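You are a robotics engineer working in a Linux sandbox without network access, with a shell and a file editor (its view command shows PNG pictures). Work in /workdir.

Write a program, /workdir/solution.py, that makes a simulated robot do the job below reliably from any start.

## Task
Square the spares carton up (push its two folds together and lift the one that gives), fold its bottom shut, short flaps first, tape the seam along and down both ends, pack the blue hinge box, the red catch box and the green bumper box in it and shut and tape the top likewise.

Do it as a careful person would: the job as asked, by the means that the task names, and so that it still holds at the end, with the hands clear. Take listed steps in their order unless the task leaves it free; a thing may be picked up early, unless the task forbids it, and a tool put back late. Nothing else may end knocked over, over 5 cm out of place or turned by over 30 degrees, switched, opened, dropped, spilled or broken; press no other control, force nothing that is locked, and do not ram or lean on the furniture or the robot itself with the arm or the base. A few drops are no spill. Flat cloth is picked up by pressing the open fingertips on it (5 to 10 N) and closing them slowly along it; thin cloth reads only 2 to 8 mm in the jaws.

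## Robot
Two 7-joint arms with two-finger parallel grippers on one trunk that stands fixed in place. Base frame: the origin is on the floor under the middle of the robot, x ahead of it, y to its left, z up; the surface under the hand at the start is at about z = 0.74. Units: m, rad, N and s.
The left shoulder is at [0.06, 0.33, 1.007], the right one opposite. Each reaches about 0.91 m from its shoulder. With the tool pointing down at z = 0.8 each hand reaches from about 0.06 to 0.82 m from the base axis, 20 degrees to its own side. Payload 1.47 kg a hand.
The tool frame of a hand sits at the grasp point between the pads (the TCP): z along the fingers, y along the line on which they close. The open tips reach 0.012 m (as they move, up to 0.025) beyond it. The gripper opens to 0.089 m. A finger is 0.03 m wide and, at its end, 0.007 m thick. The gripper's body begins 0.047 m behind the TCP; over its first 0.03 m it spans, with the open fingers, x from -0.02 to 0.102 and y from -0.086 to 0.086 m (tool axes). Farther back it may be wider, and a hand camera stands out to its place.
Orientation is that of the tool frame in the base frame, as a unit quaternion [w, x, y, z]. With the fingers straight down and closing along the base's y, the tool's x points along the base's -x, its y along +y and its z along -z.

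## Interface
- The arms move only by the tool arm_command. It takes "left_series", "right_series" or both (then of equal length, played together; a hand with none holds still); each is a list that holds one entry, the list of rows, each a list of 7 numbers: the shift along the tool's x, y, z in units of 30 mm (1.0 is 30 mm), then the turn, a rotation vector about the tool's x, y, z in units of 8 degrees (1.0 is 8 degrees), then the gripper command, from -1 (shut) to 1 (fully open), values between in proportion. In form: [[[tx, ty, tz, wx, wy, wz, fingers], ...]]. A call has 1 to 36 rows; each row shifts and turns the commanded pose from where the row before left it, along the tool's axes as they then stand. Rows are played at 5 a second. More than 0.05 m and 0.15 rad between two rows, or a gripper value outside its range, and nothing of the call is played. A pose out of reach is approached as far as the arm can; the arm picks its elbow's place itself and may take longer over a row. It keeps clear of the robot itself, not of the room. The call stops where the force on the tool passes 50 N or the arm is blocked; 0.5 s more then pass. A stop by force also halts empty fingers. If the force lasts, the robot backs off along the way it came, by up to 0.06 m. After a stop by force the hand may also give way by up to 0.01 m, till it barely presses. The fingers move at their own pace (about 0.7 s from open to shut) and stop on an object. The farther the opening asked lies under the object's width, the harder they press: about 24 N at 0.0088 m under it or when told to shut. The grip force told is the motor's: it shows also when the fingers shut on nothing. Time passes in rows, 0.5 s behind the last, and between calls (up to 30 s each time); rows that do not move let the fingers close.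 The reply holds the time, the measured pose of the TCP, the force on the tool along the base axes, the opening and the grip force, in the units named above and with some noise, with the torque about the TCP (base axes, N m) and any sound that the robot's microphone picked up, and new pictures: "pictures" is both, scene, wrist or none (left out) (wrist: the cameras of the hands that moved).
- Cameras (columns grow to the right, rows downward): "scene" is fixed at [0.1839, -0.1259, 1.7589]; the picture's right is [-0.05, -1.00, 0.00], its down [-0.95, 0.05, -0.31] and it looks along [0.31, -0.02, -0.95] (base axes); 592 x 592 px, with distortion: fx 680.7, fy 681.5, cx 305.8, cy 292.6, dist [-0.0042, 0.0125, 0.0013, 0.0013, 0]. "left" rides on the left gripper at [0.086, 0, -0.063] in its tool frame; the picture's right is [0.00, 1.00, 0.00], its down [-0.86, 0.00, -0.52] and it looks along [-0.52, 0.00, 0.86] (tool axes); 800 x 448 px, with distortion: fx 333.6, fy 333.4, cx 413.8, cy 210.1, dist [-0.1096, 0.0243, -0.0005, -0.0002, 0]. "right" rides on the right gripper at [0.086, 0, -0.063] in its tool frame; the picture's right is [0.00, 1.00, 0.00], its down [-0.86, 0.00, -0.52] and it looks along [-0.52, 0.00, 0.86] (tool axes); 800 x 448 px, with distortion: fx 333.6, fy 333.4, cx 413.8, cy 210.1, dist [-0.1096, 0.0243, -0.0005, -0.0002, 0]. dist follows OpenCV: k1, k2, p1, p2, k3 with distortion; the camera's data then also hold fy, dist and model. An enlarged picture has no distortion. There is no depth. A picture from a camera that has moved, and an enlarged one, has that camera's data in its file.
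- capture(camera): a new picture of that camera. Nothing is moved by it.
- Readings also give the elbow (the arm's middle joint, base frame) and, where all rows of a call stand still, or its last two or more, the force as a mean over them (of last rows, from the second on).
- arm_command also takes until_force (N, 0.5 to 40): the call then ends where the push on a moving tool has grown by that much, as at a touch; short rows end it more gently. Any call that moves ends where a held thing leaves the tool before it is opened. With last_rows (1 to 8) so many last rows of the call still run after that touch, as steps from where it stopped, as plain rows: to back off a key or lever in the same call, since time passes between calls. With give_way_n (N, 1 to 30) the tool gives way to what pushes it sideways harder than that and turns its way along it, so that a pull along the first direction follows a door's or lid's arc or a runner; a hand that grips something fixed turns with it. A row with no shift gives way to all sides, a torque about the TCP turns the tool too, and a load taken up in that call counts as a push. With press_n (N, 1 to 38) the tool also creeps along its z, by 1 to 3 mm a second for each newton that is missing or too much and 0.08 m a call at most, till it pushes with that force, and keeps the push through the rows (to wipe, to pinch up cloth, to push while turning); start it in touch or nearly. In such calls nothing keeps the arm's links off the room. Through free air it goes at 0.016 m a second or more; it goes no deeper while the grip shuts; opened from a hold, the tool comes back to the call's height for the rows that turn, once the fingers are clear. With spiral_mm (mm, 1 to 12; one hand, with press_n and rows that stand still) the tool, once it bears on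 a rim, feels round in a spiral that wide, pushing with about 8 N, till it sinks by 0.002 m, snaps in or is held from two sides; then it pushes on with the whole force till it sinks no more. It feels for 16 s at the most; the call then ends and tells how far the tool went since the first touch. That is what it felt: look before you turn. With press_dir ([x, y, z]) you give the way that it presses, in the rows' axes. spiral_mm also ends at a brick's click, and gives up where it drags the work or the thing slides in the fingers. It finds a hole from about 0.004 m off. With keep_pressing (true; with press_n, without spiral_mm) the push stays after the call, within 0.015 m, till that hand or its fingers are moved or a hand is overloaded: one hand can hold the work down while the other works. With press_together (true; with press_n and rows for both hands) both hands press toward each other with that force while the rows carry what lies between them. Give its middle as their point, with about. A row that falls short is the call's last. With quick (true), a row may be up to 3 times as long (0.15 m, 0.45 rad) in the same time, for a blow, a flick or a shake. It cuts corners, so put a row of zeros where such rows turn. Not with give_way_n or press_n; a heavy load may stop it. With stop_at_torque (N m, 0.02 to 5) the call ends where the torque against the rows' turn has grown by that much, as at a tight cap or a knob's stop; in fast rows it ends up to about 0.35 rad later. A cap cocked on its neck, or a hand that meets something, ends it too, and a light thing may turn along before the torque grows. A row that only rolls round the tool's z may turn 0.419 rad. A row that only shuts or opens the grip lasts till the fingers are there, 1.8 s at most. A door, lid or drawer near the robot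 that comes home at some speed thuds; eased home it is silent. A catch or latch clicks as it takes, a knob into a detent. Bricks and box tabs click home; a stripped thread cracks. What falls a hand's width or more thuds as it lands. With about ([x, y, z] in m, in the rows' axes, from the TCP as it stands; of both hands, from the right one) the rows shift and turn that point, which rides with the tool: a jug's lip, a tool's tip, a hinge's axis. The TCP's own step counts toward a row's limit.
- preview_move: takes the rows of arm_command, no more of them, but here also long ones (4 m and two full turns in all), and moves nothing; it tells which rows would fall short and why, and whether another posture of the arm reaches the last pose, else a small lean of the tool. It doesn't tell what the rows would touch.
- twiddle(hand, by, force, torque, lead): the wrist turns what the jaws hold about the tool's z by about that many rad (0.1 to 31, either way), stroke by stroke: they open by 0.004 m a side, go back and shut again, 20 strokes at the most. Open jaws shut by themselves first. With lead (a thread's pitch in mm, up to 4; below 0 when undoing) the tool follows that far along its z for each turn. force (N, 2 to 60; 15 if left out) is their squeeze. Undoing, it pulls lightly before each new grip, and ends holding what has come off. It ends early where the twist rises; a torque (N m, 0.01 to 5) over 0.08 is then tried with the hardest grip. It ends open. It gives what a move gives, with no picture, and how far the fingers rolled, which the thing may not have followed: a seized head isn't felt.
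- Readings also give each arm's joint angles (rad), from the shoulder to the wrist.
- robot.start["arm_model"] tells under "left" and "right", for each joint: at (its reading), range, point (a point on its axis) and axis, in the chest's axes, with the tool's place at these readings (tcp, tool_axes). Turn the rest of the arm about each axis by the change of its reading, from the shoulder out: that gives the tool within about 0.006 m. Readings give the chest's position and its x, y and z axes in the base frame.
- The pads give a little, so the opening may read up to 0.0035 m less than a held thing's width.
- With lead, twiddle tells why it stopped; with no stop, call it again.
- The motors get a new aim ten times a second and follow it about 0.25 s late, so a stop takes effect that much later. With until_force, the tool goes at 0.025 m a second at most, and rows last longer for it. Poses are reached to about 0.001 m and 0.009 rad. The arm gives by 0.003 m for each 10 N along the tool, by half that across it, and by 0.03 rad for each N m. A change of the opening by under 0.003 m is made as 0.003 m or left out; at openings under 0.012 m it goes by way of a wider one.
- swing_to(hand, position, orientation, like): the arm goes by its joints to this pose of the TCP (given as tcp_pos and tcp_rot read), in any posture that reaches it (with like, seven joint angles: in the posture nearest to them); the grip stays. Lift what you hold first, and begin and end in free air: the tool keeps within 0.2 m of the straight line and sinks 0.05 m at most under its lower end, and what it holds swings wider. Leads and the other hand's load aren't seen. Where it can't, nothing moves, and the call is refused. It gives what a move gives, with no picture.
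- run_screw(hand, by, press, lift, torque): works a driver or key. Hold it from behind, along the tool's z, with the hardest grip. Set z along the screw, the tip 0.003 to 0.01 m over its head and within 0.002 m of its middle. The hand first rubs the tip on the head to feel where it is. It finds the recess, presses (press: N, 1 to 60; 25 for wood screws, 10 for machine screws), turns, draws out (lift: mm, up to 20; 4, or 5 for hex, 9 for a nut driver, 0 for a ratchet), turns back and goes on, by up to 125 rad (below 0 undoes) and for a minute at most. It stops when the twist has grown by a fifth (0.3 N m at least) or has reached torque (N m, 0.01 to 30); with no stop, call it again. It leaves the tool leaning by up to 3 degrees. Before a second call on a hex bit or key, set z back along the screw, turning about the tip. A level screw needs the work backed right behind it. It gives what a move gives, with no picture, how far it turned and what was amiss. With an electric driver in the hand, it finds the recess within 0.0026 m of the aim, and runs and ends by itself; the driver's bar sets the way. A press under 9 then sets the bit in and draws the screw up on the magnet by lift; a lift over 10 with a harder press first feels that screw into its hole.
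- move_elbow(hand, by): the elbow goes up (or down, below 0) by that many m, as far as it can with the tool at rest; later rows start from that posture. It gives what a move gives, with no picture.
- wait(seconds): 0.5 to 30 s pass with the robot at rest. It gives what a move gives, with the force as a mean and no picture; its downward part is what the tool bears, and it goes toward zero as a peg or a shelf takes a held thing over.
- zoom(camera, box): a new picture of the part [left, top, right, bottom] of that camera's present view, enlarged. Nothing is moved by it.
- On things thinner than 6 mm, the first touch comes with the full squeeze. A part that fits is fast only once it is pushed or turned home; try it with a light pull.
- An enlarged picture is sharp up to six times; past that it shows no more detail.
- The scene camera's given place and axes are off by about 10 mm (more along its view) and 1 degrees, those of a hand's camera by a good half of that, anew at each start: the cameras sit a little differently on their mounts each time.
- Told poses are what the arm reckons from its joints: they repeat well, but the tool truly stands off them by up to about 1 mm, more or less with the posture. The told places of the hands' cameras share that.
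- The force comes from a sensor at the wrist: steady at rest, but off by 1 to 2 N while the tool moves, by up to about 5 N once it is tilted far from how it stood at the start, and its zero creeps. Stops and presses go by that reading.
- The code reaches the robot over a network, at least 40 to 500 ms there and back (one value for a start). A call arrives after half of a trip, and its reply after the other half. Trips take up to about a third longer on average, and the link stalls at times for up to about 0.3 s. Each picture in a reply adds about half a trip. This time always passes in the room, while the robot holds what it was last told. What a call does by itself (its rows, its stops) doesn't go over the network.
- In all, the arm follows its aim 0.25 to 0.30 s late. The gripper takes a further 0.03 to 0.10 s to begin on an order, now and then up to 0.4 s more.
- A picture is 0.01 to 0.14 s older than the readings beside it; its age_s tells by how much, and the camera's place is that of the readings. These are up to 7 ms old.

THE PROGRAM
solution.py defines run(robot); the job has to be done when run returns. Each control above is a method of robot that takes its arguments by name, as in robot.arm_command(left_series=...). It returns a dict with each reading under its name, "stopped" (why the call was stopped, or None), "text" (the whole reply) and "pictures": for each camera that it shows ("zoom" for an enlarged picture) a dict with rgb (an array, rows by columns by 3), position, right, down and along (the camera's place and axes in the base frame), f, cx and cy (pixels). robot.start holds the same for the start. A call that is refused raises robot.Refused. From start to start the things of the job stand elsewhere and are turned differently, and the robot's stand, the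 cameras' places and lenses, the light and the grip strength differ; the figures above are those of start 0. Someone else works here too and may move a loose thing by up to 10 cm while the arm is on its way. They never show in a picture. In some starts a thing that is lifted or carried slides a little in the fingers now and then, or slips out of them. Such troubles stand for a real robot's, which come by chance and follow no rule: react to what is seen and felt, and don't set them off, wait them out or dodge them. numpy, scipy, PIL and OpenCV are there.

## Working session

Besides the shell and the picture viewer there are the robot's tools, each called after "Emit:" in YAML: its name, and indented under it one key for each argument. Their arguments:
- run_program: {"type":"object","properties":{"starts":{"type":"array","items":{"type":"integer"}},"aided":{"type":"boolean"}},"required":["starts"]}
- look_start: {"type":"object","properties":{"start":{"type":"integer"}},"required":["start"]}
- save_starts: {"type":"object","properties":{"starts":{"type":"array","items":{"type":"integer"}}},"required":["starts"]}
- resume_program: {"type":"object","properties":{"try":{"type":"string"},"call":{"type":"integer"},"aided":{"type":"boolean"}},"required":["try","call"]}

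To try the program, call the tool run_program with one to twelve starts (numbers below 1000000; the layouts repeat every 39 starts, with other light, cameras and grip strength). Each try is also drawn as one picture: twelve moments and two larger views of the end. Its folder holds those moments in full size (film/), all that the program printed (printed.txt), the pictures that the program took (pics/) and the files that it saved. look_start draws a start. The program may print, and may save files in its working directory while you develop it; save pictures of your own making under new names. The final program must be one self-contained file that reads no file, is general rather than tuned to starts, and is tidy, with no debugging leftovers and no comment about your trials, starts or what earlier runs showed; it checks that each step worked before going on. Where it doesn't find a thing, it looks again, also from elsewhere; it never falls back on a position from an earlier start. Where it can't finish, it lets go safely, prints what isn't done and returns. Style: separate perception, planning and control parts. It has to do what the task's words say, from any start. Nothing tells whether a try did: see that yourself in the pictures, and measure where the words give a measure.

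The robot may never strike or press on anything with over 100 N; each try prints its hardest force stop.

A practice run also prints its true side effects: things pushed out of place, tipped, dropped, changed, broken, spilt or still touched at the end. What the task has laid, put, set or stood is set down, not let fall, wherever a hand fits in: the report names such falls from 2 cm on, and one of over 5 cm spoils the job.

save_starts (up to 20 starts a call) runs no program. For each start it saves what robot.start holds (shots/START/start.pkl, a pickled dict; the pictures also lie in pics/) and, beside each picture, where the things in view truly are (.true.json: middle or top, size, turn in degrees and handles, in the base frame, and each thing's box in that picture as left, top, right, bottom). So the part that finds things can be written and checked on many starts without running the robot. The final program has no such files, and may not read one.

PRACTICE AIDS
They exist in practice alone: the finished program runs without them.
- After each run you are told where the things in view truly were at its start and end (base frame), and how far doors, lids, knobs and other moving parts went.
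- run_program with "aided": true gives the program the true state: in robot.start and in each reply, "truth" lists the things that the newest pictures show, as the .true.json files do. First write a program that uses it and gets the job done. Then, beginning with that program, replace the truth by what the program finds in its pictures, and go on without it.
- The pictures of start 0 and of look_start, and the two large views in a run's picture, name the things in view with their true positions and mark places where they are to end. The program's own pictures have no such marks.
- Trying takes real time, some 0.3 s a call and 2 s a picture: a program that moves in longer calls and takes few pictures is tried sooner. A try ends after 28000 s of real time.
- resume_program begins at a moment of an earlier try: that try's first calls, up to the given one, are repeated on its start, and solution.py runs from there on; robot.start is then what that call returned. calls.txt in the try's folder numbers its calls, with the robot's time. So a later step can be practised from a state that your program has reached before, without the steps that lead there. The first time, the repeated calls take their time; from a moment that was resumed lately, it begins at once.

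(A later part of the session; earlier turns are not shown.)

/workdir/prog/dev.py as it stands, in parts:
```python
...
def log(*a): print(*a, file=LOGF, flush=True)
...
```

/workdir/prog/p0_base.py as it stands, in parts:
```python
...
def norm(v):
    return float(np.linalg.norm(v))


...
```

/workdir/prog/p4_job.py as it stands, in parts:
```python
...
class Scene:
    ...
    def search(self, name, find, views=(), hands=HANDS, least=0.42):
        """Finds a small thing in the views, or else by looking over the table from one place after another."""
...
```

Emit:
run_program:
  starts: [109,82,98,85]
  aided: true

```text
start 109: the program ran to its end; ended at 1032 s after 414 calls; force stops 0; side effects: none; picture: runs/070_start109/film.png
truly, at the start (base frame, m): blue hinge box middle [0.82, 0.027, 0.758], turned -56.0 degrees; spares carton inside top [0.624, -0.154, 0.813], turned -147.0 degrees; red catch box middle [0.687, 0.077, 0.759], turned -120.0 degrees; green bumper box middle [0.819, 0.179, 0.754], turned -146.0 degrees; spares carton right wall middle [0.504, -0.283, 0.744], turned to 2.0 degrees (shut 90.0, open 0.0); spares carton right bottom flap middle [0.46, -0.214, 0.744], turned to -0.0 degrees (shut 90.0, open 0.0); spares carton back wall middle [0.53, -0.267, 0.751], turned to 178.0 degrees (shut 90.0, open 0.0); spares carton back bottom flap middle [0.483, -0.194, 0.751], turned to 0.0 degrees (shut 90.0, open 0.0); spares carton right top flap middle [0.549, -0.352, 0.744], turned to -0.0 degrees (shut 90.0, open 0.0); spares carton back top flap middle [0.577, -0.339, 0.751], turned to 0.0 degrees (shut 90.0, open 0.0); spares carton front bottom flap middle [0.601, -0.119, 0.742], turned to 0.0 degrees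 (shut 90.0, open 0.0); spares carton left wall middle [0.673, -0.175, 0.748], turned to 2.0 degrees (shut 90.0, open 0.0); spares carton left bottom flap middle [0.629, -0.106, 0.748], turned to 0.0 degrees (shut 90.0, open 0.0); spares carton front top flap middle [0.694, -0.264, 0.742], turned to 0.0 degrees (shut 90.0, open 0.0); spares carton left top flap middle [0.718, -0.244, 0.748], turned to 0.0 degrees (shut 90.0, open 0.0)
truly, at the end (base frame, m): spares carton middle [0.49, -0.22, 0.792], turned -128.0 degrees; spares carton right top flap middle [0.391, -0.229, 0.839], turned to 90.0 degrees (shut 90.0, open 0.0); spares carton right wall middle [0.37, -0.257, 0.792], turned to 89.0 degrees (shut 90.0, open 0.0); spares carton front top flap middle [0.462, -0.198, 0.843], turned to 90.3 degrees (shut 90.0, open 0.0); spares carton back top flap middle [0.404, -0.155, 0.843], turned to 90.3 degrees (shut 90.0, open 0.0); spares carton left top flap middle [0.474, -0.125, 0.839], turned to 90.0 degrees (shut 90.0, open 0.0); spares carton back wall middle [0.375, -0.133, 0.792], turned to 91.0 degrees (shut 90.0, open 0.0); spares carton left wall middle [0.495, -0.097, 0.792], turned to 89.0 degrees (shut 90.0, open 0.0)
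truly, parts that move: spares carton right wall turns from 90 (shut) to 0 (open) degrees: 2 at the start, 2 to 134.9 on the way, 89 at the end; spares carton right bottom flap turns from 90 (shut) to 0 (open) degrees: -0 at the start, -0 to 149.5 on the way, 89.7 at the end; spares carton back wall turns from 90 (shut) to 0 (open) degrees: 178 at the start, 45.1 to 178 on the way, 91 at the end; spares carton back bottom flap turns from 90 (shut) to 0 (open) degrees: 0 at the start, 0 to 90.4 on the way, 90 at the end; spares carton right top flap turns from 90 (shut) to 0 (open) degrees: -0 at the start, -0.1 to 138.5 on the way, 90 at the end; spares carton back top flap turns from 90 (shut) to 0 (open) degrees: 0 at the start, -88.4 to 90.3 on the way, 90.3 at the end; spares carton front bottom flap turns from 90 (shut) to 0 (open) degrees: 0 at the start, -0.1 to 90.4 on the way, 90 at the end; spares carton left wall turns from 90 (shut) to 0 (open) degrees: 2 at the start, 2 to 134.9 on the way, 89 at the end
finished @414

start 82: the program ran to its end; ended at 927 s after 413 calls; force stops 0; side effects: none; picture: runs/070_start82/film.png
truly, at the start (base frame, m): spares carton middle [0.627, -0.221, 0.742], turned -123.0 degrees; blue hinge box middle [0.532, 0.1, 0.758], turned -135.0 degrees; spares carton inside top [0.589, -0.197, 0.813], turned -123.0 degrees; red catch box middle [0.611, -0.026, 0.759], turned 26.0 degrees; green bumper box middle [0.818, 0.024, 0.754], turned 15.0 degrees; spares carton back bottom flap middle [0.479, -0.293, 0.751], turned to 0.0 degrees (shut 90.0, open 0.0); spares carton right bottom flap middle [0.466, -0.32, 0.744], turned to -0.0 degrees (shut 90.0, open 0.0); spares carton back wall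 middle [0.552, -0.339, 0.751], turned to 178.0 degrees (shut 90.0, open 0.0); spares carton front bottom flap middle [0.554, -0.175, 0.742], turned to 0.0 degrees (shut 90.0, open 0.0); spares carton left bottom flap middle [0.574, -0.152, 0.748], turned to 0.0 degrees (shut 90.0, open 0.0); spares carton left wall middle [0.643, -0.196, 0.748], turned to 2.0 degrees (shut 90.0, open 0.0); spares carton back top flap middle [0.624, -0.386, 0.751], turned to 0.0 degrees (shut 90.0, open 0.0); spares carton front top flap middle [0.7, -0.268, 0.742], turned to 0.0 degrees (shut 90.0, open 0.0)
truly, at the end (base frame, m): spares carton middle [0.49, -0.223, 0.792], turned -129.0 degrees; spares carton right top flap middle [0.391, -0.23, 0.839], turned to 90.0 degrees (shut 90.0, open 0.0); spares carton right wall middle [0.369, -0.258, 0.792], turned to 89.0 degrees (shut 90.0, open 0.0); spares carton front top flap middle [0.462, -0.2, 0.843], turned to 90.3 degrees (shut 90.0, open 0.0); spares carton back top flap middle [0.404, -0.157, 0.843], turned to 90.3 degrees (shut 90.0, open 0.0); spares carton left top flap middle [0.475, -0.127, 0.839], turned to 90.0 degrees (shut 90.0, open 0.0); red tape gun middle [0.567, -0.577, 0.769], turned 19.0 degrees; spares carton back wall middle [0.376, -0.135, 0.792], turned to 91.0 degrees (shut 90.0, open 0.0); spares carton left wall middle [0.496, -0.099, 0.792], turned to 89.0 degrees (shut 90.0, open 0.0)
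truly, parts that move: spares carton back bottom flap turns from 90 (shut) to 0 (open) degrees: 0 at the start, 0 to 90.4 on the way, 90 at the end; spares carton right bottom flap turns from 90 (shut) to 0 (open) degrees: -0 at the start, -0 to 150.8 on the way, 89.7 at the end; spares carton back wall turns from 90 (shut) to 0 (open) degrees: 178 at the start, 45 to 178 on the way, 91 at the end; spares carton front bottom flap turns from 90 (shut) to 0 (open) degrees: 0 at the start, -0.1 to 90.3 on the way, 90 at the end; spares carton left bottom flap turns from 90 (shut) to 0 (open) degrees: 0 at the start, 0 to 143.6 on the way, 89.7 at the end; spares carton left wall turns from 90 (shut) to 0 (open) degrees: 2 at the start, 2 to 135 on the way, 89 at the end; spares carton back top flap turns from 90 (shut) to 0 (open) degrees: 0 at the start, -88 to 90.3 on the way, 90.3 at the end; spares carton front top flap turns from 90 (shut) to 0 (open) degrees: 0 at the start, -88.7 to 90.3 on the way, 90.3 at the end
finished @413

start 98: the program ran to its end; ended at 1202 s after 541 calls; force stops 0; side effects: none; picture: runs/070_start98/film.png
truly, at the start (base frame, m): blue hinge box middle [0.728, 0.09, 0.758], turned -43.0 degrees; spares carton inside top [0.645, -0.143, 0.813], turned -133.0 degrees; red catch box middle [0.608, 0.208, 0.759], turned 163.0 degrees; green bumper box middle [0.889, 0.268, 0.754], turned 23.0 degrees; spares carton back bottom flap middle [0.519, -0.217, 0.751], turned to 0.0 degrees (shut 90.0, open 0.0); spares carton right bottom flap middle [0.501, -0.241, 0.744], turned to -0.0 degrees (shut 90.0, open 0.0); spares carton back wall middle [0.582, -0.276, 0.751], turned to 178.0 degrees (shut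 90.0, open 0.0); spares carton back top flap middle [0.645, -0.335, 0.751], turned to 0.0 degrees (shut 90.0, open 0.0); spares carton front bottom flap middle [0.615, -0.115, 0.742], turned to 0.0 degrees (shut 90.0, open 0.0); spares carton left bottom flap middle [0.638, -0.096, 0.748], turned to 0.0 degrees (shut 90.0, open 0.0); spares carton left wall middle [0.698, -0.152, 0.748], turned to 2.0 degrees (shut 90.0, open 0.0); spares carton front top flap middle [0.741, -0.233, 0.742], turned to 0.0 degrees (shut 90.0, open 0.0); spares carton left top flap middle [0.758, -0.209, 0.748], turned to 0.0 degrees (shut 90.0, open 0.0)
truly, at the end (base frame, m): spares carton middle [0.492, -0.213, 0.792], turned -128.0 degrees; blue hinge box middle [0.477, -0.111, 0.765], turned -38.0 degrees; spares carton inside top [0.435, -0.169, 0.748], turned -128.0 degrees; green bumper box middle [0.431, -0.17, 0.758], turned -38.0 degrees; spares carton right top flap middle [0.394, -0.222, 0.839], turned to 90.0 degrees (shut 90.0, open 0.0); spares carton right wall middle [0.372, -0.251, 0.792], turned to 89.0 degrees (shut 90.0, open 0.0); spares carton front top flap middle [0.464, -0.191, 0.843], turned to 90.2 degrees (shut 90.0, open 0.0); spares carton back top flap middle [0.405, -0.149, 0.843], turned to 90.3 degrees (shut 90.0, open 0.0); spares carton right bottom flap middle [0.394, -0.222, 0.745], turned to 89.7 degrees (shut 90.0, open 0.0); spares carton left top flap middle [0.475, -0.118, 0.839], turned to 90.0 degrees (shut 90.0, open 0.0); spares carton front bottom flap middle [0.464, -0.191, 0.742], turned to 90.0 degrees (shut 90.0, open 0.0); spares carton back wall middle [0.377, -0.127, 0.792], turned to 91.0 degrees (shut 90.0, open 0.0); spares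 carton back bottom flap middle [0.405, -0.149, 0.742], turned to 90.0 degrees (shut 90.0, open 0.0); spares carton left wall middle [0.497, -0.089, 0.792], turned to 89.0 degrees (shut 90.0, open 0.0); spares carton left bottom flap middle [0.475, -0.118, 0.745], turned to 89.7 degrees (shut 90.0, open 0.0)
truly, parts that move: spares carton back bottom flap turns from 90 (shut) to 0 (open) degrees: 0 at the start, 0 to 90.4 on the way, 90 at the end; spares carton right bottom flap turns from 90 (shut) to 0 (open) degrees: -0 at the start, -0 to 144.9 on the way, 89.7 at the end; spares carton back wall turns from 90 (shut) to 0 (open) degrees: 178 at the start, 45.6 to 178 on the way, 91 at the end; spares carton back top flap turns from 90 (shut) to 0 (open) degrees: 0 at the start, -88.9 to 90.3 on the way, 90.3 at the end; spares carton front bottom flap turns from 90 (shut) to 0 (open) degrees: 0 at the start, -0.1 to 90.5 on the way, 90 at the end; spares carton left bottom flap turns from 90 (shut) to 0 (open) degrees: 0 at the start, 0 to 159.7 on the way, 89.7 at the end; spares carton left wall turns from 90 (shut) to 0 (open) degrees: 2 at the start, 2 to 134.4 on the way, 89 at the end; spares carton front top flap turns from 90 (shut) to 0 (open) degrees: 0 at the start, -87.4 to 90.3 on the way, 90.2 at the end
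retry @211 the tape does not run along the seam and down both ends | seal
retry @359 a hand lost what it held | pack>pack_box>go_over>go_over>rise
retry @379 a hand lost what it held | pack>pack_box>go_over>go_over>rise
finished @541

start 85: the program ran to its end; ended at 998 s after 445 calls; force stops 0; side effects: none; picture: runs/070_start85/film.png
truly, at the start (base frame, m): spares carton middle [0.633, -0.063, 0.742], turned -97.0 degrees; blue hinge box middle [0.511, 0.124, 0.758], turned 103.0 degrees; spares carton inside top [0.589, -0.058, 0.813], turned -97.0 degrees; red catch box middle [0.803, 0.007, 0.759], turned 106.0 degrees; green bumper box middle [0.7, 0.163, 0.754], turned -70.0 degrees; spares carton back bottom flap middle [0.531, -0.192, 0.751], turned to 0.0 degrees (shut 90.0, open 0.0); spares carton back wall middle [0.617, -0.202, 0.751], turned to 178.0 degrees (shut 90.0, open 0.0); spares carton back top flap middle [0.703, -0.212, 0.751], turned to 0.0 degrees (shut 90.0, open 0.0); spares carton front bottom flap middle [0.547, -0.053, 0.742], turned to 0.0 degrees (shut 90.0, open 0.0); spares carton left bottom flap middle [0.555, -0.023, 0.748], turned to 0.0 degrees (shut 90.0, open 0.0); spares carton left wall middle [0.637, -0.033, 0.748], turned to 2.0 degrees (shut 90.0, open 0.0); spares carton front top flap middle [0.719, -0.073, 0.742], turned to 0.0 degrees (shut 90.0, open 0.0); red tape gun middle [0.601, -0.512, 0.769], turned 21.0 degrees; spares carton left top flap middle [0.718, -0.042, 0.748], turned to 0.0 degrees (shut 90.0, open 0.0); leaflet middle [0.906, -0.295, 0.873], turned -82.0 degrees
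truly, at the end (base frame, m): spares carton middle [0.494, -0.219, 0.792], turned -127.0 degrees; blue hinge box middle [0.479, -0.12, 0.765], turned 141.0 degrees; spares carton inside top [0.437, -0.176, 0.748], turned -127.0 degrees; red catch box middle [0.39, -0.235, 0.766], turned 142.0 degrees; spares carton right top flap middle [0.396, -0.229, 0.839], turned to 89.9 degrees (shut 90.0, open 0.0); spares carton right wall middle [0.375, -0.258, 0.792], turned to 89.0 degrees (shut 90.0, open 0.0); spares carton front top flap middle [0.466, -0.198, 0.843], turned to 90.2 degrees (shut 90.0, open 0.0); spares carton back top flap middle [0.407, -0.156, 0.843], turned to 90.2 degrees (shut 90.0, open 0.0); spares carton right bottom flap middle [0.396, -0.229, 0.745], turned to 89.7 degrees (shut 90.0, open 0.0); spares carton left top flap middle [0.477, -0.125, 0.839], turned to 89.9 degrees (shut 90.0, open 0.0); red tape gun middle [0.604, -0.51, 0.769], turned 17.0 degrees; spares carton back wall middle [0.378, -0.134, 0.792], turned to 91.0 degrees (shut 90.0, open 0.0); spares carton front bottom flap middle [0.466, -0.198, 0.742], turned to 90.0 degrees (shut 90.0, open 0.0); spares carton back bottom flap middle [0.407, -0.156, 0.742], turned to 90.0 degrees (shut 90.0, open 0.0); spares carton left wall middle [0.498, -0.096, 0.792], turned to 89.0 degrees (shut 90.0, open 0.0); spares carton left bottom flap middle [0.477, -0.125, 0.745], turned to 89.7 degrees (shut 90.0, open 0.0)
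truly, parts that move: spares carton back bottom flap turns from 90 (shut) to 0 (open) degrees: 0 at the start, 0 to 90.3 on the way, 90 at the end; spares carton back wall turns from 90 (shut) to 0 (open) degrees: 178 at the start, 45 to 178 on the way, 91 at the end; spares carton back top flap turns from 90 (shut) to 0 (open) degrees: 0 at the start, -88.9 to 90.2 on the way, 90.2 at the end; spares carton front bottom flap turns from 90 (shut) to 0 (open) degrees: 0 at the start, 0 to 90.3 on the way, 90 at the end; spares carton left bottom flap turns from 90 (shut) to 0 (open) degrees: 0 at the start, 0 to 146.3 on the way, 89.7 at the end; spares carton left wall turns from 90 (shut) to 0 (open) degrees: 2 at the start, 2 to 135 on the way, 89 at the end; spares carton front top flap turns from 90 (shut) to 0 (open) degrees: 0 at the start, -89.4 to 90.3 on the way, 90.2 at the end; spares carton left top flap turns from 90 (shut) to 0 (open) degrees: 0 at the start, 0 to 140.9 on the way, 89.9 at the end
retry @298 a hand lost what it held | pack>pack_box>go_over>go_over>rise
finished @445
```

```bash
cd /workdir; cat tools/tp.py | head -30; python3 tools/tp.py 070_start109 070_start82 070_start98 070_start85; for s in 109 82 98 85; do grep -h find_tape runs/070_start$s/log.txt; done
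```

```text
# tape extents from the find_tape looks of a run: mm down each end, and a sheet
exec(open('/workdir/tools/V.py').read())
ims=[]
for run in sys.argv[1:]:
  for f in sorted(glob.glob(f'/workdir/runs/{run}*/looks/*find_tape*')):
    vs,m=load(f); carton=m['args'][0]; o=[]
    for outward in (-carton.along, carton.along):
        d=np.arange(0.004,0.1,0.002); pts=carton.top+outward*(LENGTH/2+CARD)-np.outer(d,Z)
        v=max(vs,key=lambda v:unit(v.eye.p-pts[0])@outward)
        c=tape_contrast(v,pts,carton.across); o.append(''.join('#' if x>.07 else '.' for x in c))
        # rectified wall
        a,b=np.meshgrid(np.arange(-.08,.08,.0007),np.arange(-.005,.11,.0007))
        P=carton.top+outward*(LENGTH/2+CARD)+a[...,None]*carton.across-b[...,None]*Z
        px=v.project(P).astype('f4'); ims.append(cv2.remap(v.raw['rgb'][...,::-1].copy(),px[...,0],px[...,1],cv2.INTER_CUBIC))
    a,b=np.meshgrid(np.arange(-.11,.11,.00096),np.arange(-.08,.08,.00096)); P=carton.top+a[...,None]*carton.along+b[...,None]*carton.across
    v=vs[1]; px=v.project(P).astype('f4'); ims.append(cv2.remap(v.raw['rgb'][...,::-1].copy(),px[...,0],px[...,1],cv2.INTER_CUBIC))
    print(run,carton.stance,*o)
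sheet([(255*(i/255.)**.75).astype('u1') for i in ims],6,232)
070_start109 bottom up ###....###############.......................... ##############################..................
070_start109 upright #############################################... ################################################
070_start82 bottom up ################################................ ###############################.................
070_start82 upright ################################################ ################################################
070_start98 bottom up ################################................ ###############################.................
070_start98 upright ################################################ ################################################
070_start85 bottom up ##############################.................. ###############################.................
070_start85 upright ################################################ ################################################
  >> find_tape[3] [1.  0.8 1. ] 0.1s
  >> find_tape[3] [1. 1. 1.] 0.0s
  >> find_tape[3] [1. 1. 1.] 0.1s
  >> find_tape[3] [1. 1. 1.] 0.1s
  >> find_tape[3] [1. 1. 1.] 0.1s
  >> find_tape[3] [1. 1. 1.] 0.1s
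  >> find_tape[3] [1. 1. 1.] 0.1s
  >> find_tape[3] [1. 1. 1.] 0.1s
```

View /workdir/out/m.png

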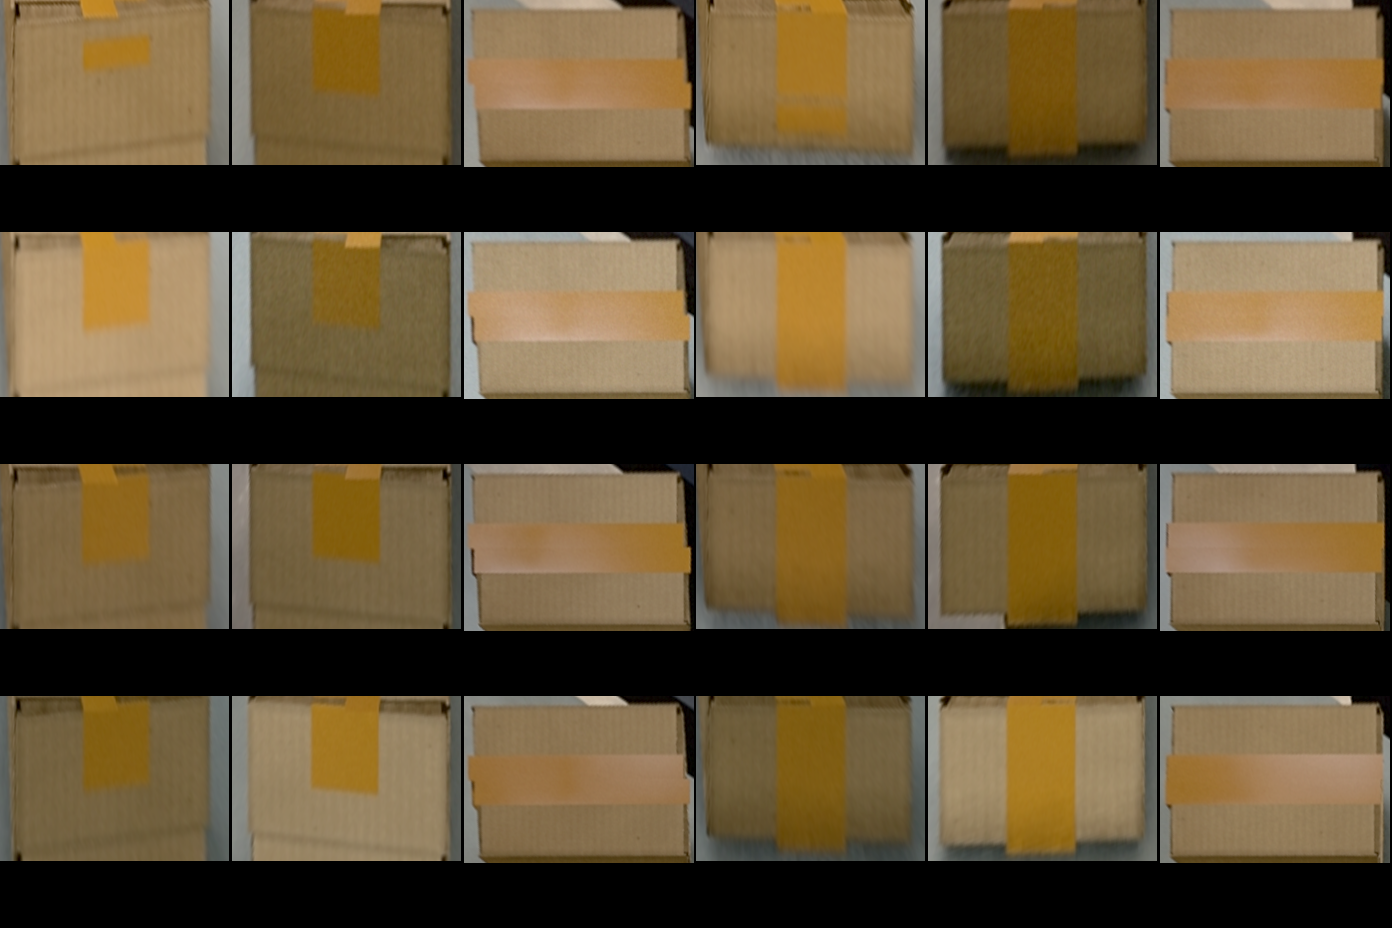

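```bash
cd /workdir; echo 109; awk '/^-- lay_tape/{n++} n==1' runs/070_start109/log.txt | awk '/return_gun/{exit} {print}' | cut -c1-200 | head -40; echo 98;  awk '/^-- lay_tape/{n++} n==1' runs/070_start98/log.txt | awk '/RETRY/{exit} {print}' | cut -c1-200
```

```text
109
-- lay_tape pose (-0.0572,-0.0170,0.0032) z(0.739,0.000,-0.674) @167
[168] 431s x10 |l F(-2.2,-0.6,18.3) |r F(-0.2,-0.5,-1.9) g22.0
[169] 434s x10 |l F(-2.2,-0.9,18.3) |r F(-0.1,0.3,-2.3) g22.0
[170] 435s x2 |l F(-2.2,-1.1,18.5) |r F(-2.1,0.2,-2.7) g22.0
[171] 436s x2 |l F(-2.0,-0.5,18.1) |r F(-3.3,0.2,-2.1) e(-2,-0,1) g22.0
[172] 438s x2 |l F(-2.0,-0.5,18.1) |r F(-3.9,0.2,-2.7) e(-2,0,2) r(-0.2,0.8,-0.2) g22.0
[173] 439s x2 |l F(-1.9,-0.5,18.0) |r F(-4.1,0.1,-2.1) e(-2,-0,1) r(-0.2,0.8,-0.2) g22.0
[174] 442s x9 |l F(-2.0,-0.6,18.1) |r F(-3.8,0.1,-1.7) e(-1,0,2) g22.0 !! heard: rip
[175] 444s x10 |l F(-2.1,-0.3,18.0) |r F(-0.1,-0.5,-1.9) g22.0 !! heard: snap
[176] 447s x8 |l F(-1.8,0.2,17.9) |r F(-0.2,-1.0,0.2) g22.0
[177] 448s x3 |l F(-1.9,0.4,17.6) |r F(0.1,-0.7,4.2) e(0,-1,2) g22.0 !! heard: rip
[178] 450s x2 |l F(-1.8,0.3,17.7) |r F(1.1,-0.9,11.9) e(-0,-1,5) g22.0
[179] 451s x2 |l F(-1.8,0.1,17.8) |r F(-0.4,-0.4,5.3) e(-0,-1,2) g22.0
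[180] 452s x2 |l F(-2.0,0.3,17.8) |r F(-0.2,-0.7,6.9) e(-0,-1,3) g22.0
[181] 458s x24 |l F(-1.8,0.1,17.6) |r F(-0.6,-0.9,4.3) e(-0,-0,1) g22.0 !! heard: rip, rip, rip
[182] 459s x2 |l F(-1.8,-0.1,17.9) |r F(-0.1,-1.1,5.3) e(-0,-0,3) g22.0
[183] 463s x14 |l F(-1.8,0.1,17.8) |r F(-0.4,-1.4,4.2) e(-0,-0,2) g22.0 !! heard: rip, rip
[184] 466s x11 |l F(-1.8,-0.1,18.0) |r F(-0.2,-1.0,4.9) e(-0,-1,2) r(-0.2,1.0,0.0) g22.0 !! heard: rip, rip
[185] 469s x9 |l F(-2.1,-1.2,18.8) |r F(-0.1,-1.1,-0.4) e(-0,-0,2) g22.0
[186] 470s x2 |l F(-1.8,-0.2,18.0) |r F(-0.1,-1.4,-0.7) e(0,-0,2) g22.0
[187] 471s x2 |l F(-1.8,-0.2,18.0) |r F(0.5,-1.2,-1.1) g22.0
[188] 472s x2 |l F(-2.0,-0.3,18.1) |r F(4.2,-1.4,-0.7) e(2,-0,2) r(-0.5,-1.1,-0.1) g22.0 !! heard: rip
[189] 474s x2 |l F(-1.9,-0.1,18.1) |r F(5.6,-1.7,-0.6) e(3,-0,2) r(-0.6,-1.5,-0.0) g22.0
[190] 476s x7 |l F(-1.9,0.1,18.0) |r F(5.5,-1.3,-0.1) e(2,1,2) r(-0.5,-1.4,-0.1) g22.0 !! heard: rip
[191] 479s x13 |l F(-1.8,-0.3,18.2) |r F(-0.1,-0.6,-1.5) e(-0,-1,2) g22.0
[192] 481s x2 |l F(-1.8,-0.1,17.9) |r F(-0.2,-0.8,-1.5) g22.0
[193] 482s x2 |l F(-1.8,0.1,17.8) |r F(-0.4,-0.7,-1.5) e(-0,-1,2) g22.0
[194] 483s x2 |l F(-1.7,-0.0,17.9) |r F(-0.4,-0.9,-1.7) e(-1,-0,2) g22.0
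[195] 484s x2 |l F(-1.9,0.0,17.8) |r F(1.5,-0.7,-1.8) e(0,-1,2) r(-0.6,-0.7,0.1) g22.0
[196] 486s x2 |l F(-1.8,0.1,17.9) |r F(4.0,-1.4,-0.1) e(1,-0,2) r(-0.6,-1.3,0.2) g22.0 !! heard: snap
[197] 489s x11 |l F(-1.8,-0.4,18.0) |r F(-0.3,-0.5,-2.1) e(-1,1,2) g22.0
[198] 491s x6 |l F(-1.6,-0.3,17.8) |r F(-0.3,-1.1,-1.5) e(-1,0,0) g22.0
[199] 493s x6 |l F(-0.1,0.3,-1.2)
98
-- lay_tape pose (-0.0595,-0.0170,0.0076) z(0.736,-0.000,-0.677) @154
[155] 382s x10 |l F(-0.9,0.6,17.5) |r F(0.2,-0.3,-4.1) g22.1
[156] 385s x10 |l F(-0.7,-0.1,17.8) |r F(0.5,-0.3,-4.0) g22.1
[157] 386s x2 |l F(-0.7,0.4,17.3) |r F(0.1,-0.5,-4.3) g22.1
[158] 387s x2 |l F(-0.7,0.2,17.5) |r F(-2.0,-0.4,-3.8) e(-1,-0,1) r(-0.0,0.9,-0.2) g22.1
[159] 388s x2 |l F(-0.7,0.4,17.3) |r F(-2.2,-0.2,-4.0) e(-1,0,2) r(0.1,1.2,-0.4) g22.1
[160] 389s x2 |l F(-0.7,0.2,17.5) |r F(-2.6,-0.1,-4.2) e(-1,1,2) r(0.1,1.3,-0.3) g22.1
[161] 390s x2 |l F(-0.5,0.3,17.4) |r F(-3.7,-0.5,-4.0) e(-2,1,1) r(-0.0,1.6,-0.4) g22.1
[162] 393s x9 |l F(-0.5,0.5,17.4) |r F(-3.2,-0.3,-4.6) e(-1,0,2) r(0.1,1.1,-0.2) g22.1 !! heard: rip
[163] 396s x10 |l F(-0.8,0.9,17.2) |r F(0.3,-0.3,-4.1) g22.1 !! heard: snap
[164] 398s x8 |l F(-0.4,1.2,17.1) |r F(0.3,-0.1,-0.8) e(1,-0,3) g22.1
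[165] 399s x3 |l F(-0.8,1.2,17.0) |r F(1.7,-0.3,9.7) e(0,0,8) r(-0.1,1.3,-0.1) g22.1
[166] 400s x2 |l F(-0.4,1.1,17.0) |r F(-0.0,-0.1,3.3) e(-0,-0,5) r(-0.1,1.1,0.0) g22.1
[167] 401s x2 |l F(-0.7,1.1,17.0) |r F(0.6,-0.1,4.7) e(-0,-0,5) r(-0.0,1.1,-0.1) g22.1
[168] 407s x24 |l F(-0.6,0.8,17.1) |r F(-0.5,-0.6,1.7) e(0,-1,3) r(-0.1,1.1,-0.2) g22.1
[169] 408s x2 |l F(-0.6,1.3,16.8) |r F(1.0,-1.4,4.7) e(1,-0,4) r(-0.3,1.3,-0.1) g22.1
[170] 409s x2 |l F(-0.6,1.3,16.9) |r F(0.0,-1.0,3.1) e(1,-1,2) r(-0.1,1.3,-0.1) g22.1
[171] 412s x14 |l F(-0.6,0.6,17.4) |r F(-0.1,-0.1,0.0) e(0,-1,1) r(-0.4,0.8,-0.2) g22.1
[172] 413s x2 |l F(-0.8,0.8,16.9) |r F(1.1,-0.1,2.6) e(0,-1,2) r(-0.4,1.2,-0.3) g22.1
[173] 416s x11 |l F(-0.5,0.8,17.1) |r F(-0.3,-0.6,1.6) e(1,-2,1) r(-0.3,1.3,-0.3) g22.1
[174] 418s x9 |l F(-0.6,0.9,17.0) |r F(0.2,-0.3,-3.7) e(0,-2,-0) g22.1
[175] 420s x2 |l F(-0.7,0.9,17.0) |r F(2.2,-0.2,-3.9) e(1,-2,0) g22.1
[176] 420s x2 |l F(-0.8,0.7,17.4) |r F(2.9,-0.1,-3.8) e(1,-2,0) g22.1
[177] 422s x2 |l F(-0.7,0.9,17.2) |r F(2.7,-0.3,-4.1) e(1,-1,-0) g22.1
[178] 423s x2 |l F(-0.8,0.8,17.1) |r F(4.7,0.1,-3.5) e(1,-1,-0) r(-0.2,-0.9,-0.4) g22.1
[179] 424s x2 |l F(-0.8,0.9,17.2) |r F(6.2,0.2,-3.1) e(2,-1,0) r(-0.1,-1.0,-0.3) g22.4
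[180] 426s x7 |l F(-0.6,0.6,17.4) |r F(5.5,-0.2,-3.6) e(2,-2,0) r(-0.1,-1.0,-0.3) g22.4
[181] 429s x13 |l F(-0.4,1.1,17.3) |r F(-0.1,-0.4,-4.0) e(-0,-2,0) g22.1
[182] 430s x2 |l F(-0.5,0.8,17.4) |r F(0.2,-0.3,-4.2) e(1,-2,0) g22.1
[183] 431s x2 |l F(-0.5,0.9,17.1) |r F(0.2,-0.4,-4.3) e(0,-2,1) g22.1
[184] 432s x2 |l F(-0.6,1.2,16.9) |r F(0.6,-0.4,-4.2) e(-0,-2,0) g22.1
[185] 433s x2 |l F(-0.8,0.7,17.3) |r F(0.8,-0.1,-3.7) e(-0,-2,0) g22.1
[186] 434s x2 |l F(-0.6,0.6,17.1) |r F(3.1,-0.1,-3.2) e(1,-2,1) g22.1
[187] 437s x11 |l F(-0.4,1.3,16.6) |r F(-0.1,-0.4,-4.4) e(1,-1,0) g22.1
[188] 439s x6 |l F(-0.5,0.8,17.1) |r F(0.4,-0.5,-4.1) e(1,-1,-0) g22.1
[189] 441s x6 |l F(0.7,1.6,-0.5) |r F(0.3,-0.7,-4.1) g22.1
-- return_gun @189
[190] 442s x4 |r F(0.3,-0.3,-4.0) g22.1
  >> find_gun_hold[1] pose (-0.0715,-0.0170,0.0061) z(0.764,-0.000,-0.645) s=0.90 ERR (0.6,0.6,0.0) r(-0.0,-0.2,-0.0) 0.1s
[192] 448s x17 |r F(0.1,-0.7,-4.0) e(-2,-1,0) g22.1
[193] 450s x7 |r F(-0.0,-0.6,-4.2) g22.1
[194] 453s x11 |r F(-0.3,-0.1,-1.7) e(-0,1,8) g22.1 !! stopped in row 11 (right hand): touch
[195] 455s x3 |r F(0.3,-0.7,-0.1)
[196] 456s x4 |r F(-0.0,-0.6,-0.1)
[197] 458s x5 |r F(0.1,-0.7,0.4) e(-2,0,-1)
[198] 460s x6 |r F(-0.0,-0.6,0.3) e(-2,1,-0)
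[199] 462s x3 |r F(-0.1,-0.6,0.0)
  >> find_gun[1] gun (0.9029,-0.4899,0.7853) h-6.2 on edge s=0.29 0.7s
[201] 464s x2 |r F(0.5,-0.3,-0.1)
[202] 466s x7 |r F(0.2,-0.4,-0.1)
  >> find_gun[1] gun (0.9121,-0.4882,0.7864) h-3.1 on edge s=0.32 0.8s
[204] 470s x5 |r F(0.1,-0.7,-0.1)
  >> find_gun[1] gun (0.8979,-0.4737,0.7690) h-7.1 s=0.94 0.9s
[206] 472s x3 |l F(0.1,1.6,-0.9)
[207] 476s x12 |l F(-0.1,0.2,0.0) |r F(0.3,-0.7,-0.3)
  >> find_carton[2] bottom up (0.4387,-0.1845) h-127.8 a91.8 (52,89,44,97,1,-1,-0,-0) s=0.83 ERR (-0.1,-1.5) h0.1 a0.1 true(53,88,44,97) 2.2s
[210] 482s x10 |r F(0.2,-0.3,-0.3)
```

```bash
cd /workdir; for s in 98 85; do echo == $s; grep -n -B9 -A4 'RETRY.*lost' runs/070_start$s/log.txt | cut -c1-200; done
```

```text
== 98
386-[351] 786s x20 |l F(0.0,0.3,-0.5)
387-[352] 788s x5 |l F(-0.2,0.5,-0.4)
388-  >> find_box_again[1] blue (0.7295,0.0920) h136.6 s=0.81 ERR (1.5,2.0) h-0.4 0.0s
389-[354] 790s x4 |l F(0.2,0.1,-0.3)
390-[355] 792s x8 |l F(0.2,0.1,-0.5)
391-  >> find_box_again[1] blue (0.7303,0.0920) h135.7 s=0.67 ERR (2.3,2.0) h-1.3 0.0s
392-[357] 794s x3 |l F(-0.0,-0.1,1.9) g52.0
393-[358] 795s x4 |l F(0.2,0.2,-2.3) g52.0
394-[359] 797s x4 |l F(0.1,0.5,-0.1) e(-0,0,-5) !! stopped in row 4 (left hand): the held thing left the tool
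395:!!!! RETRY Failure('a hand lost what it held') pack>pack_box>go_over>go_over>rise
396-   snap ritf=-0 frtf=-50 letf=0 riw=87 lew=87 batf=-51 ribf=90 frbf=90 baw=93 lebf=94
397--- let_go @360
398-[361] 798s x2 |l F(0.6,0.2,-0.7)
399-[362] 804s x20 |l F(0.0,0.3,-0.4) |r F(0.2,-0.5,-0.2)
--
416-[371] 828s x10 |l F(0.0,0.1,-0.3)
417-[372] 830s x5 |l F(-0.0,0.4,-0.3)
418-  >> find_box_again[1] blue (0.7318,0.0938) h135.8 s=0.79 ERR (1.8,1.8) h0.8 0.0s
419-[374] 832s x4 |l F(-0.3,0.2,-0.6)
420-[375] 834s x8 |l F(0.1,0.3,-0.3)
421-  >> find_box_again[1] blue (0.7326,0.0934) h134.3 s=0.70 ERR (2.6,1.4) h-0.7 0.0s
422-[377] 836s x3 |l F(0.5,0.3,1.9) g52.0
423-[378] 837s x4 |l F(0.0,0.0,-1.7) g52.0
424-[379] 839s x4 |l F(0.3,-0.2,-0.4) !! heard: thud stopped in row 4 (left hand): the held thing left the tool
425:!!!! RETRY Failure('a hand lost what it held') pack>pack_box>go_over>go_over>rise
426-   snap ritf=-0 frtf=-50 letf=0 riw=87 lew=87 batf=-51 ribf=90 frbf=90 baw=93 lebf=94
427--- let_go @380
428-[381] 841s x3 |l F(-0.1,0.4,-0.8)
429-[382] 846s x20 |l F(-0.2,0.5,-0.1) |r F(0.3,-0.3,0.1)
== 85
330-[290] 653s x10 |l F(0.5,0.2,0.4)
331-[291] 654s x5 |l F(0.5,0.4,-0.2)
332-  >> find_box_again[1] red (0.7222,0.0652) h113.1 s=0.85 ERR (0.2,-1.8) h0.1 0.0s
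333-[293] 656s x4 |l F(0.6,0.4,0.3)
334-[294] 658s x8 |l F(0.8,0.6,0.0)
335-  >> find_box_again[1] red (0.7220,0.0636) h111.6 s=0.58 ERR (0.0,-3.4) h-1.4 0.0s
336-[296] 660s x3 |l F(0.7,0.8,0.0) g48.0
337-[297] 662s x4 |l F(-0.0,-0.1,-1.1) g48.0
338-[298] 663s x4 |l F(0.4,0.1,-0.2) e(-0,2,-8) !! stopped in row 4 (left hand): the held thing left the tool
339:!!!! RETRY Failure('a hand lost what it held') pack>pack_box>go_over>go_over>rise
340-   snap ritf=-0 letf=0 frtf=-51 riw=87 lew=87 batf=-51 ribf=90 lebf=90 baw=93 frbf=90 blu(-0.057,-0.002,0.025)y92t0
341--- let_go @299
342-[300] 664s x2 |l F(0.4,0.2,-0.5)
343-[301] 670s x24 |l F(0.4,0.0,-0.2) |r F(0.2,0.3,0.0)
```

```bash
cd /workdir; cat > tools/tt.py <<'EOF'
#!/usr/bin/env python3
# one line per taping: right-hand push (N) and sounds per call
import sys,glob,re,numpy as np
for run in sys.argv[1:]:
  for f in sorted(glob.glob(f'/workdir/runs/{run}*/log.txt')):
    on=False
    for l in open(f):
        if l.startswith('-- lay_tape'): on=True; o=[]; base=None; hd=l.split()[3]
        elif on and l.startswith(('--','!!!!')): on=False; print(f.split('/')[-2],hd,' '.join(o))
        elif on and 'find_gun_hold' in l: o.append('H'+l.split()[3])
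        elif on and l[0]=='[':
            m=re.search(r'x(\d+) .*\|r F\(([^)]*)\)',l)
            if not m: continue
            F=np.array(eval(m[2])); base=F if base is None else base; d=F-base
            g=re.search(r'\|r .* g([\d.]+)',l); g=float(g[1]) if g else 0
            s=''.join(w[0].upper() for w in re.findall('rip|snap|thud|crack',l))
            o.append(('|' if int(m[1])>3 else '')+(f'{d[0]:.1f}' if abs(d[0])>abs(d[2]) else f'z{d[2]:.1f}')*bool(np.linalg.norm(d)>1.2)+s+('g%.1f'%g if g>22.25 else '') or '.')
EOF
python3 tools/tt.py 060 061 070
```

```text
060_start29 (-0.0595,-0.0170,0.0053) | | -1.6 -3.1 -3.9 -4.1R |-4.3R | |z3.1 z10.2R |z6.6RRR |z5.7RR |z5.8RR | . . 1.9R 5.4 |5.1R | . . . . 1.3S 3.2 | | |
061_start66 (-0.0583,-0.0170,0.0024) | | . -1.8 -2.9 -3.5 -3.6R -4.3 |-4.6R | |z2.6 z8.1R z10.6 |z7.3RRR |z6.3RR |z5.8RR | . . 4.2R 6.2 |5.7R | . . . . 3.4S | | |
061_start66 (-0.0594,-0.0170,0.0010) | | . -2.1 -2.9 -3.7 -4.2R |-4.1R | |z2.6 z9.0R |z6.9RRR |z5.4RR |z5.9RR | . . 2.6 5.6R |4.6R | . . . . 2.6S 3.7 | | |
070_start109 (-0.0572,-0.0170,0.0032) | | -1.9 -3.1 -3.7 -3.9 |-3.6R |S |z2.1 z6.1R z13.8 z7.2 z8.8 |z6.2RRR z7.2 |z6.1RR |z6.8RR |z1.5 z1.2 z0.8 4.4R 5.8 |5.7R | . . . 1.7 4.2S | |
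070_start109 (-0.0594,-0.0170,0.0031) | | . -2.7 -3.6 -4.3R |-4.3R | |z2.5 z6.9R z12.2 z8.9 |z6.5RRR |z4.1RR z7.4 z6.0 |z7.2RR | . z0.7 3.3R 6.8 |5.8R | . . . . 3.0S 3.8 | |
070_start82 (-0.0600,-0.0170,0.0050) | | -2.0 -2.7 -2.9 -3.6R -4.0 |-4.8R | |z2.6 z9.1R |z5.4RRR z8.0 |z5.2RR |z5.8R | . . 2.7 5.8R |5.6Rg22.4 | . . . . 2.0S 3.7 | | |
070_start82 (-0.0609,-0.0170,0.0048) | | -1.5 -3.2 -3.4 -3.8 -4.3R |-4.7R | |z3.0 z8.8R z10.1 |z6.9RRR |z5.1RR z6.1 |z6.7RR | . . 2.5R 5.3 |4.7R | . . . . 1.7S 3.3 | |
070_start85 (-0.0579,-0.0170,0.0034) | | . -2.3 -2.9 -3.5 -4.0R |-4.2R | |z2.9 z8.5R z11.3 |z7.3RRR |z5.4RR |z6.5RR | . . 3.0 6.3Rg22.4 |5.6Rg22.4 | . . . . 3.0S | | |
070_start85 (-0.0570,-0.0170,0.0021) | | . -2.9 -3.6 -4.2 -4.4R -5.1 |-5.0Rg22.4 | |z2.1 z9.3R |z7.0RRR |z5.3RR |z5.5RR | . . 1.5 5.1R |5.3Rg22.4 | . . . . . 2.8S 3.9 | | |
070_start98 (-0.0595,-0.0170,0.0076) | | . -2.2 -2.4 -2.8 -3.9 |-3.4R |S |z3.3 z13.8 z7.4 z8.8 |z5.8 z8.8 z7.2 |z4.1 z6.7 |z5.7 | 2.0 2.7 2.5 4.5 6.0g22.4 |5.3g22.4 | . . . . 2.9 | | |
070_start98 (-0.0592,-0.0170,0.0077) | | . -2.4 -2.9 -3.2 -3.3R -4.3 |-3.8R | |z2.7 z8.2R z11.0 |z7.4RRR |z6.4RR |z6.1RR | . . 3.4R 5.1 |5.2R | . . . . 2.5S 3.2 | | |
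070_start98 (-0.0592,-0.0170,0.0079) | | . -1.6 -2.5 -3.1 -3.5R -4.1 |-4.4R | |z2.6 z9.5R |z7.2RRR |z5.3RR |z4.5RR | . . 3.4R 5.8 |5.9R | . . . . 2.7S 4.5 | |
```

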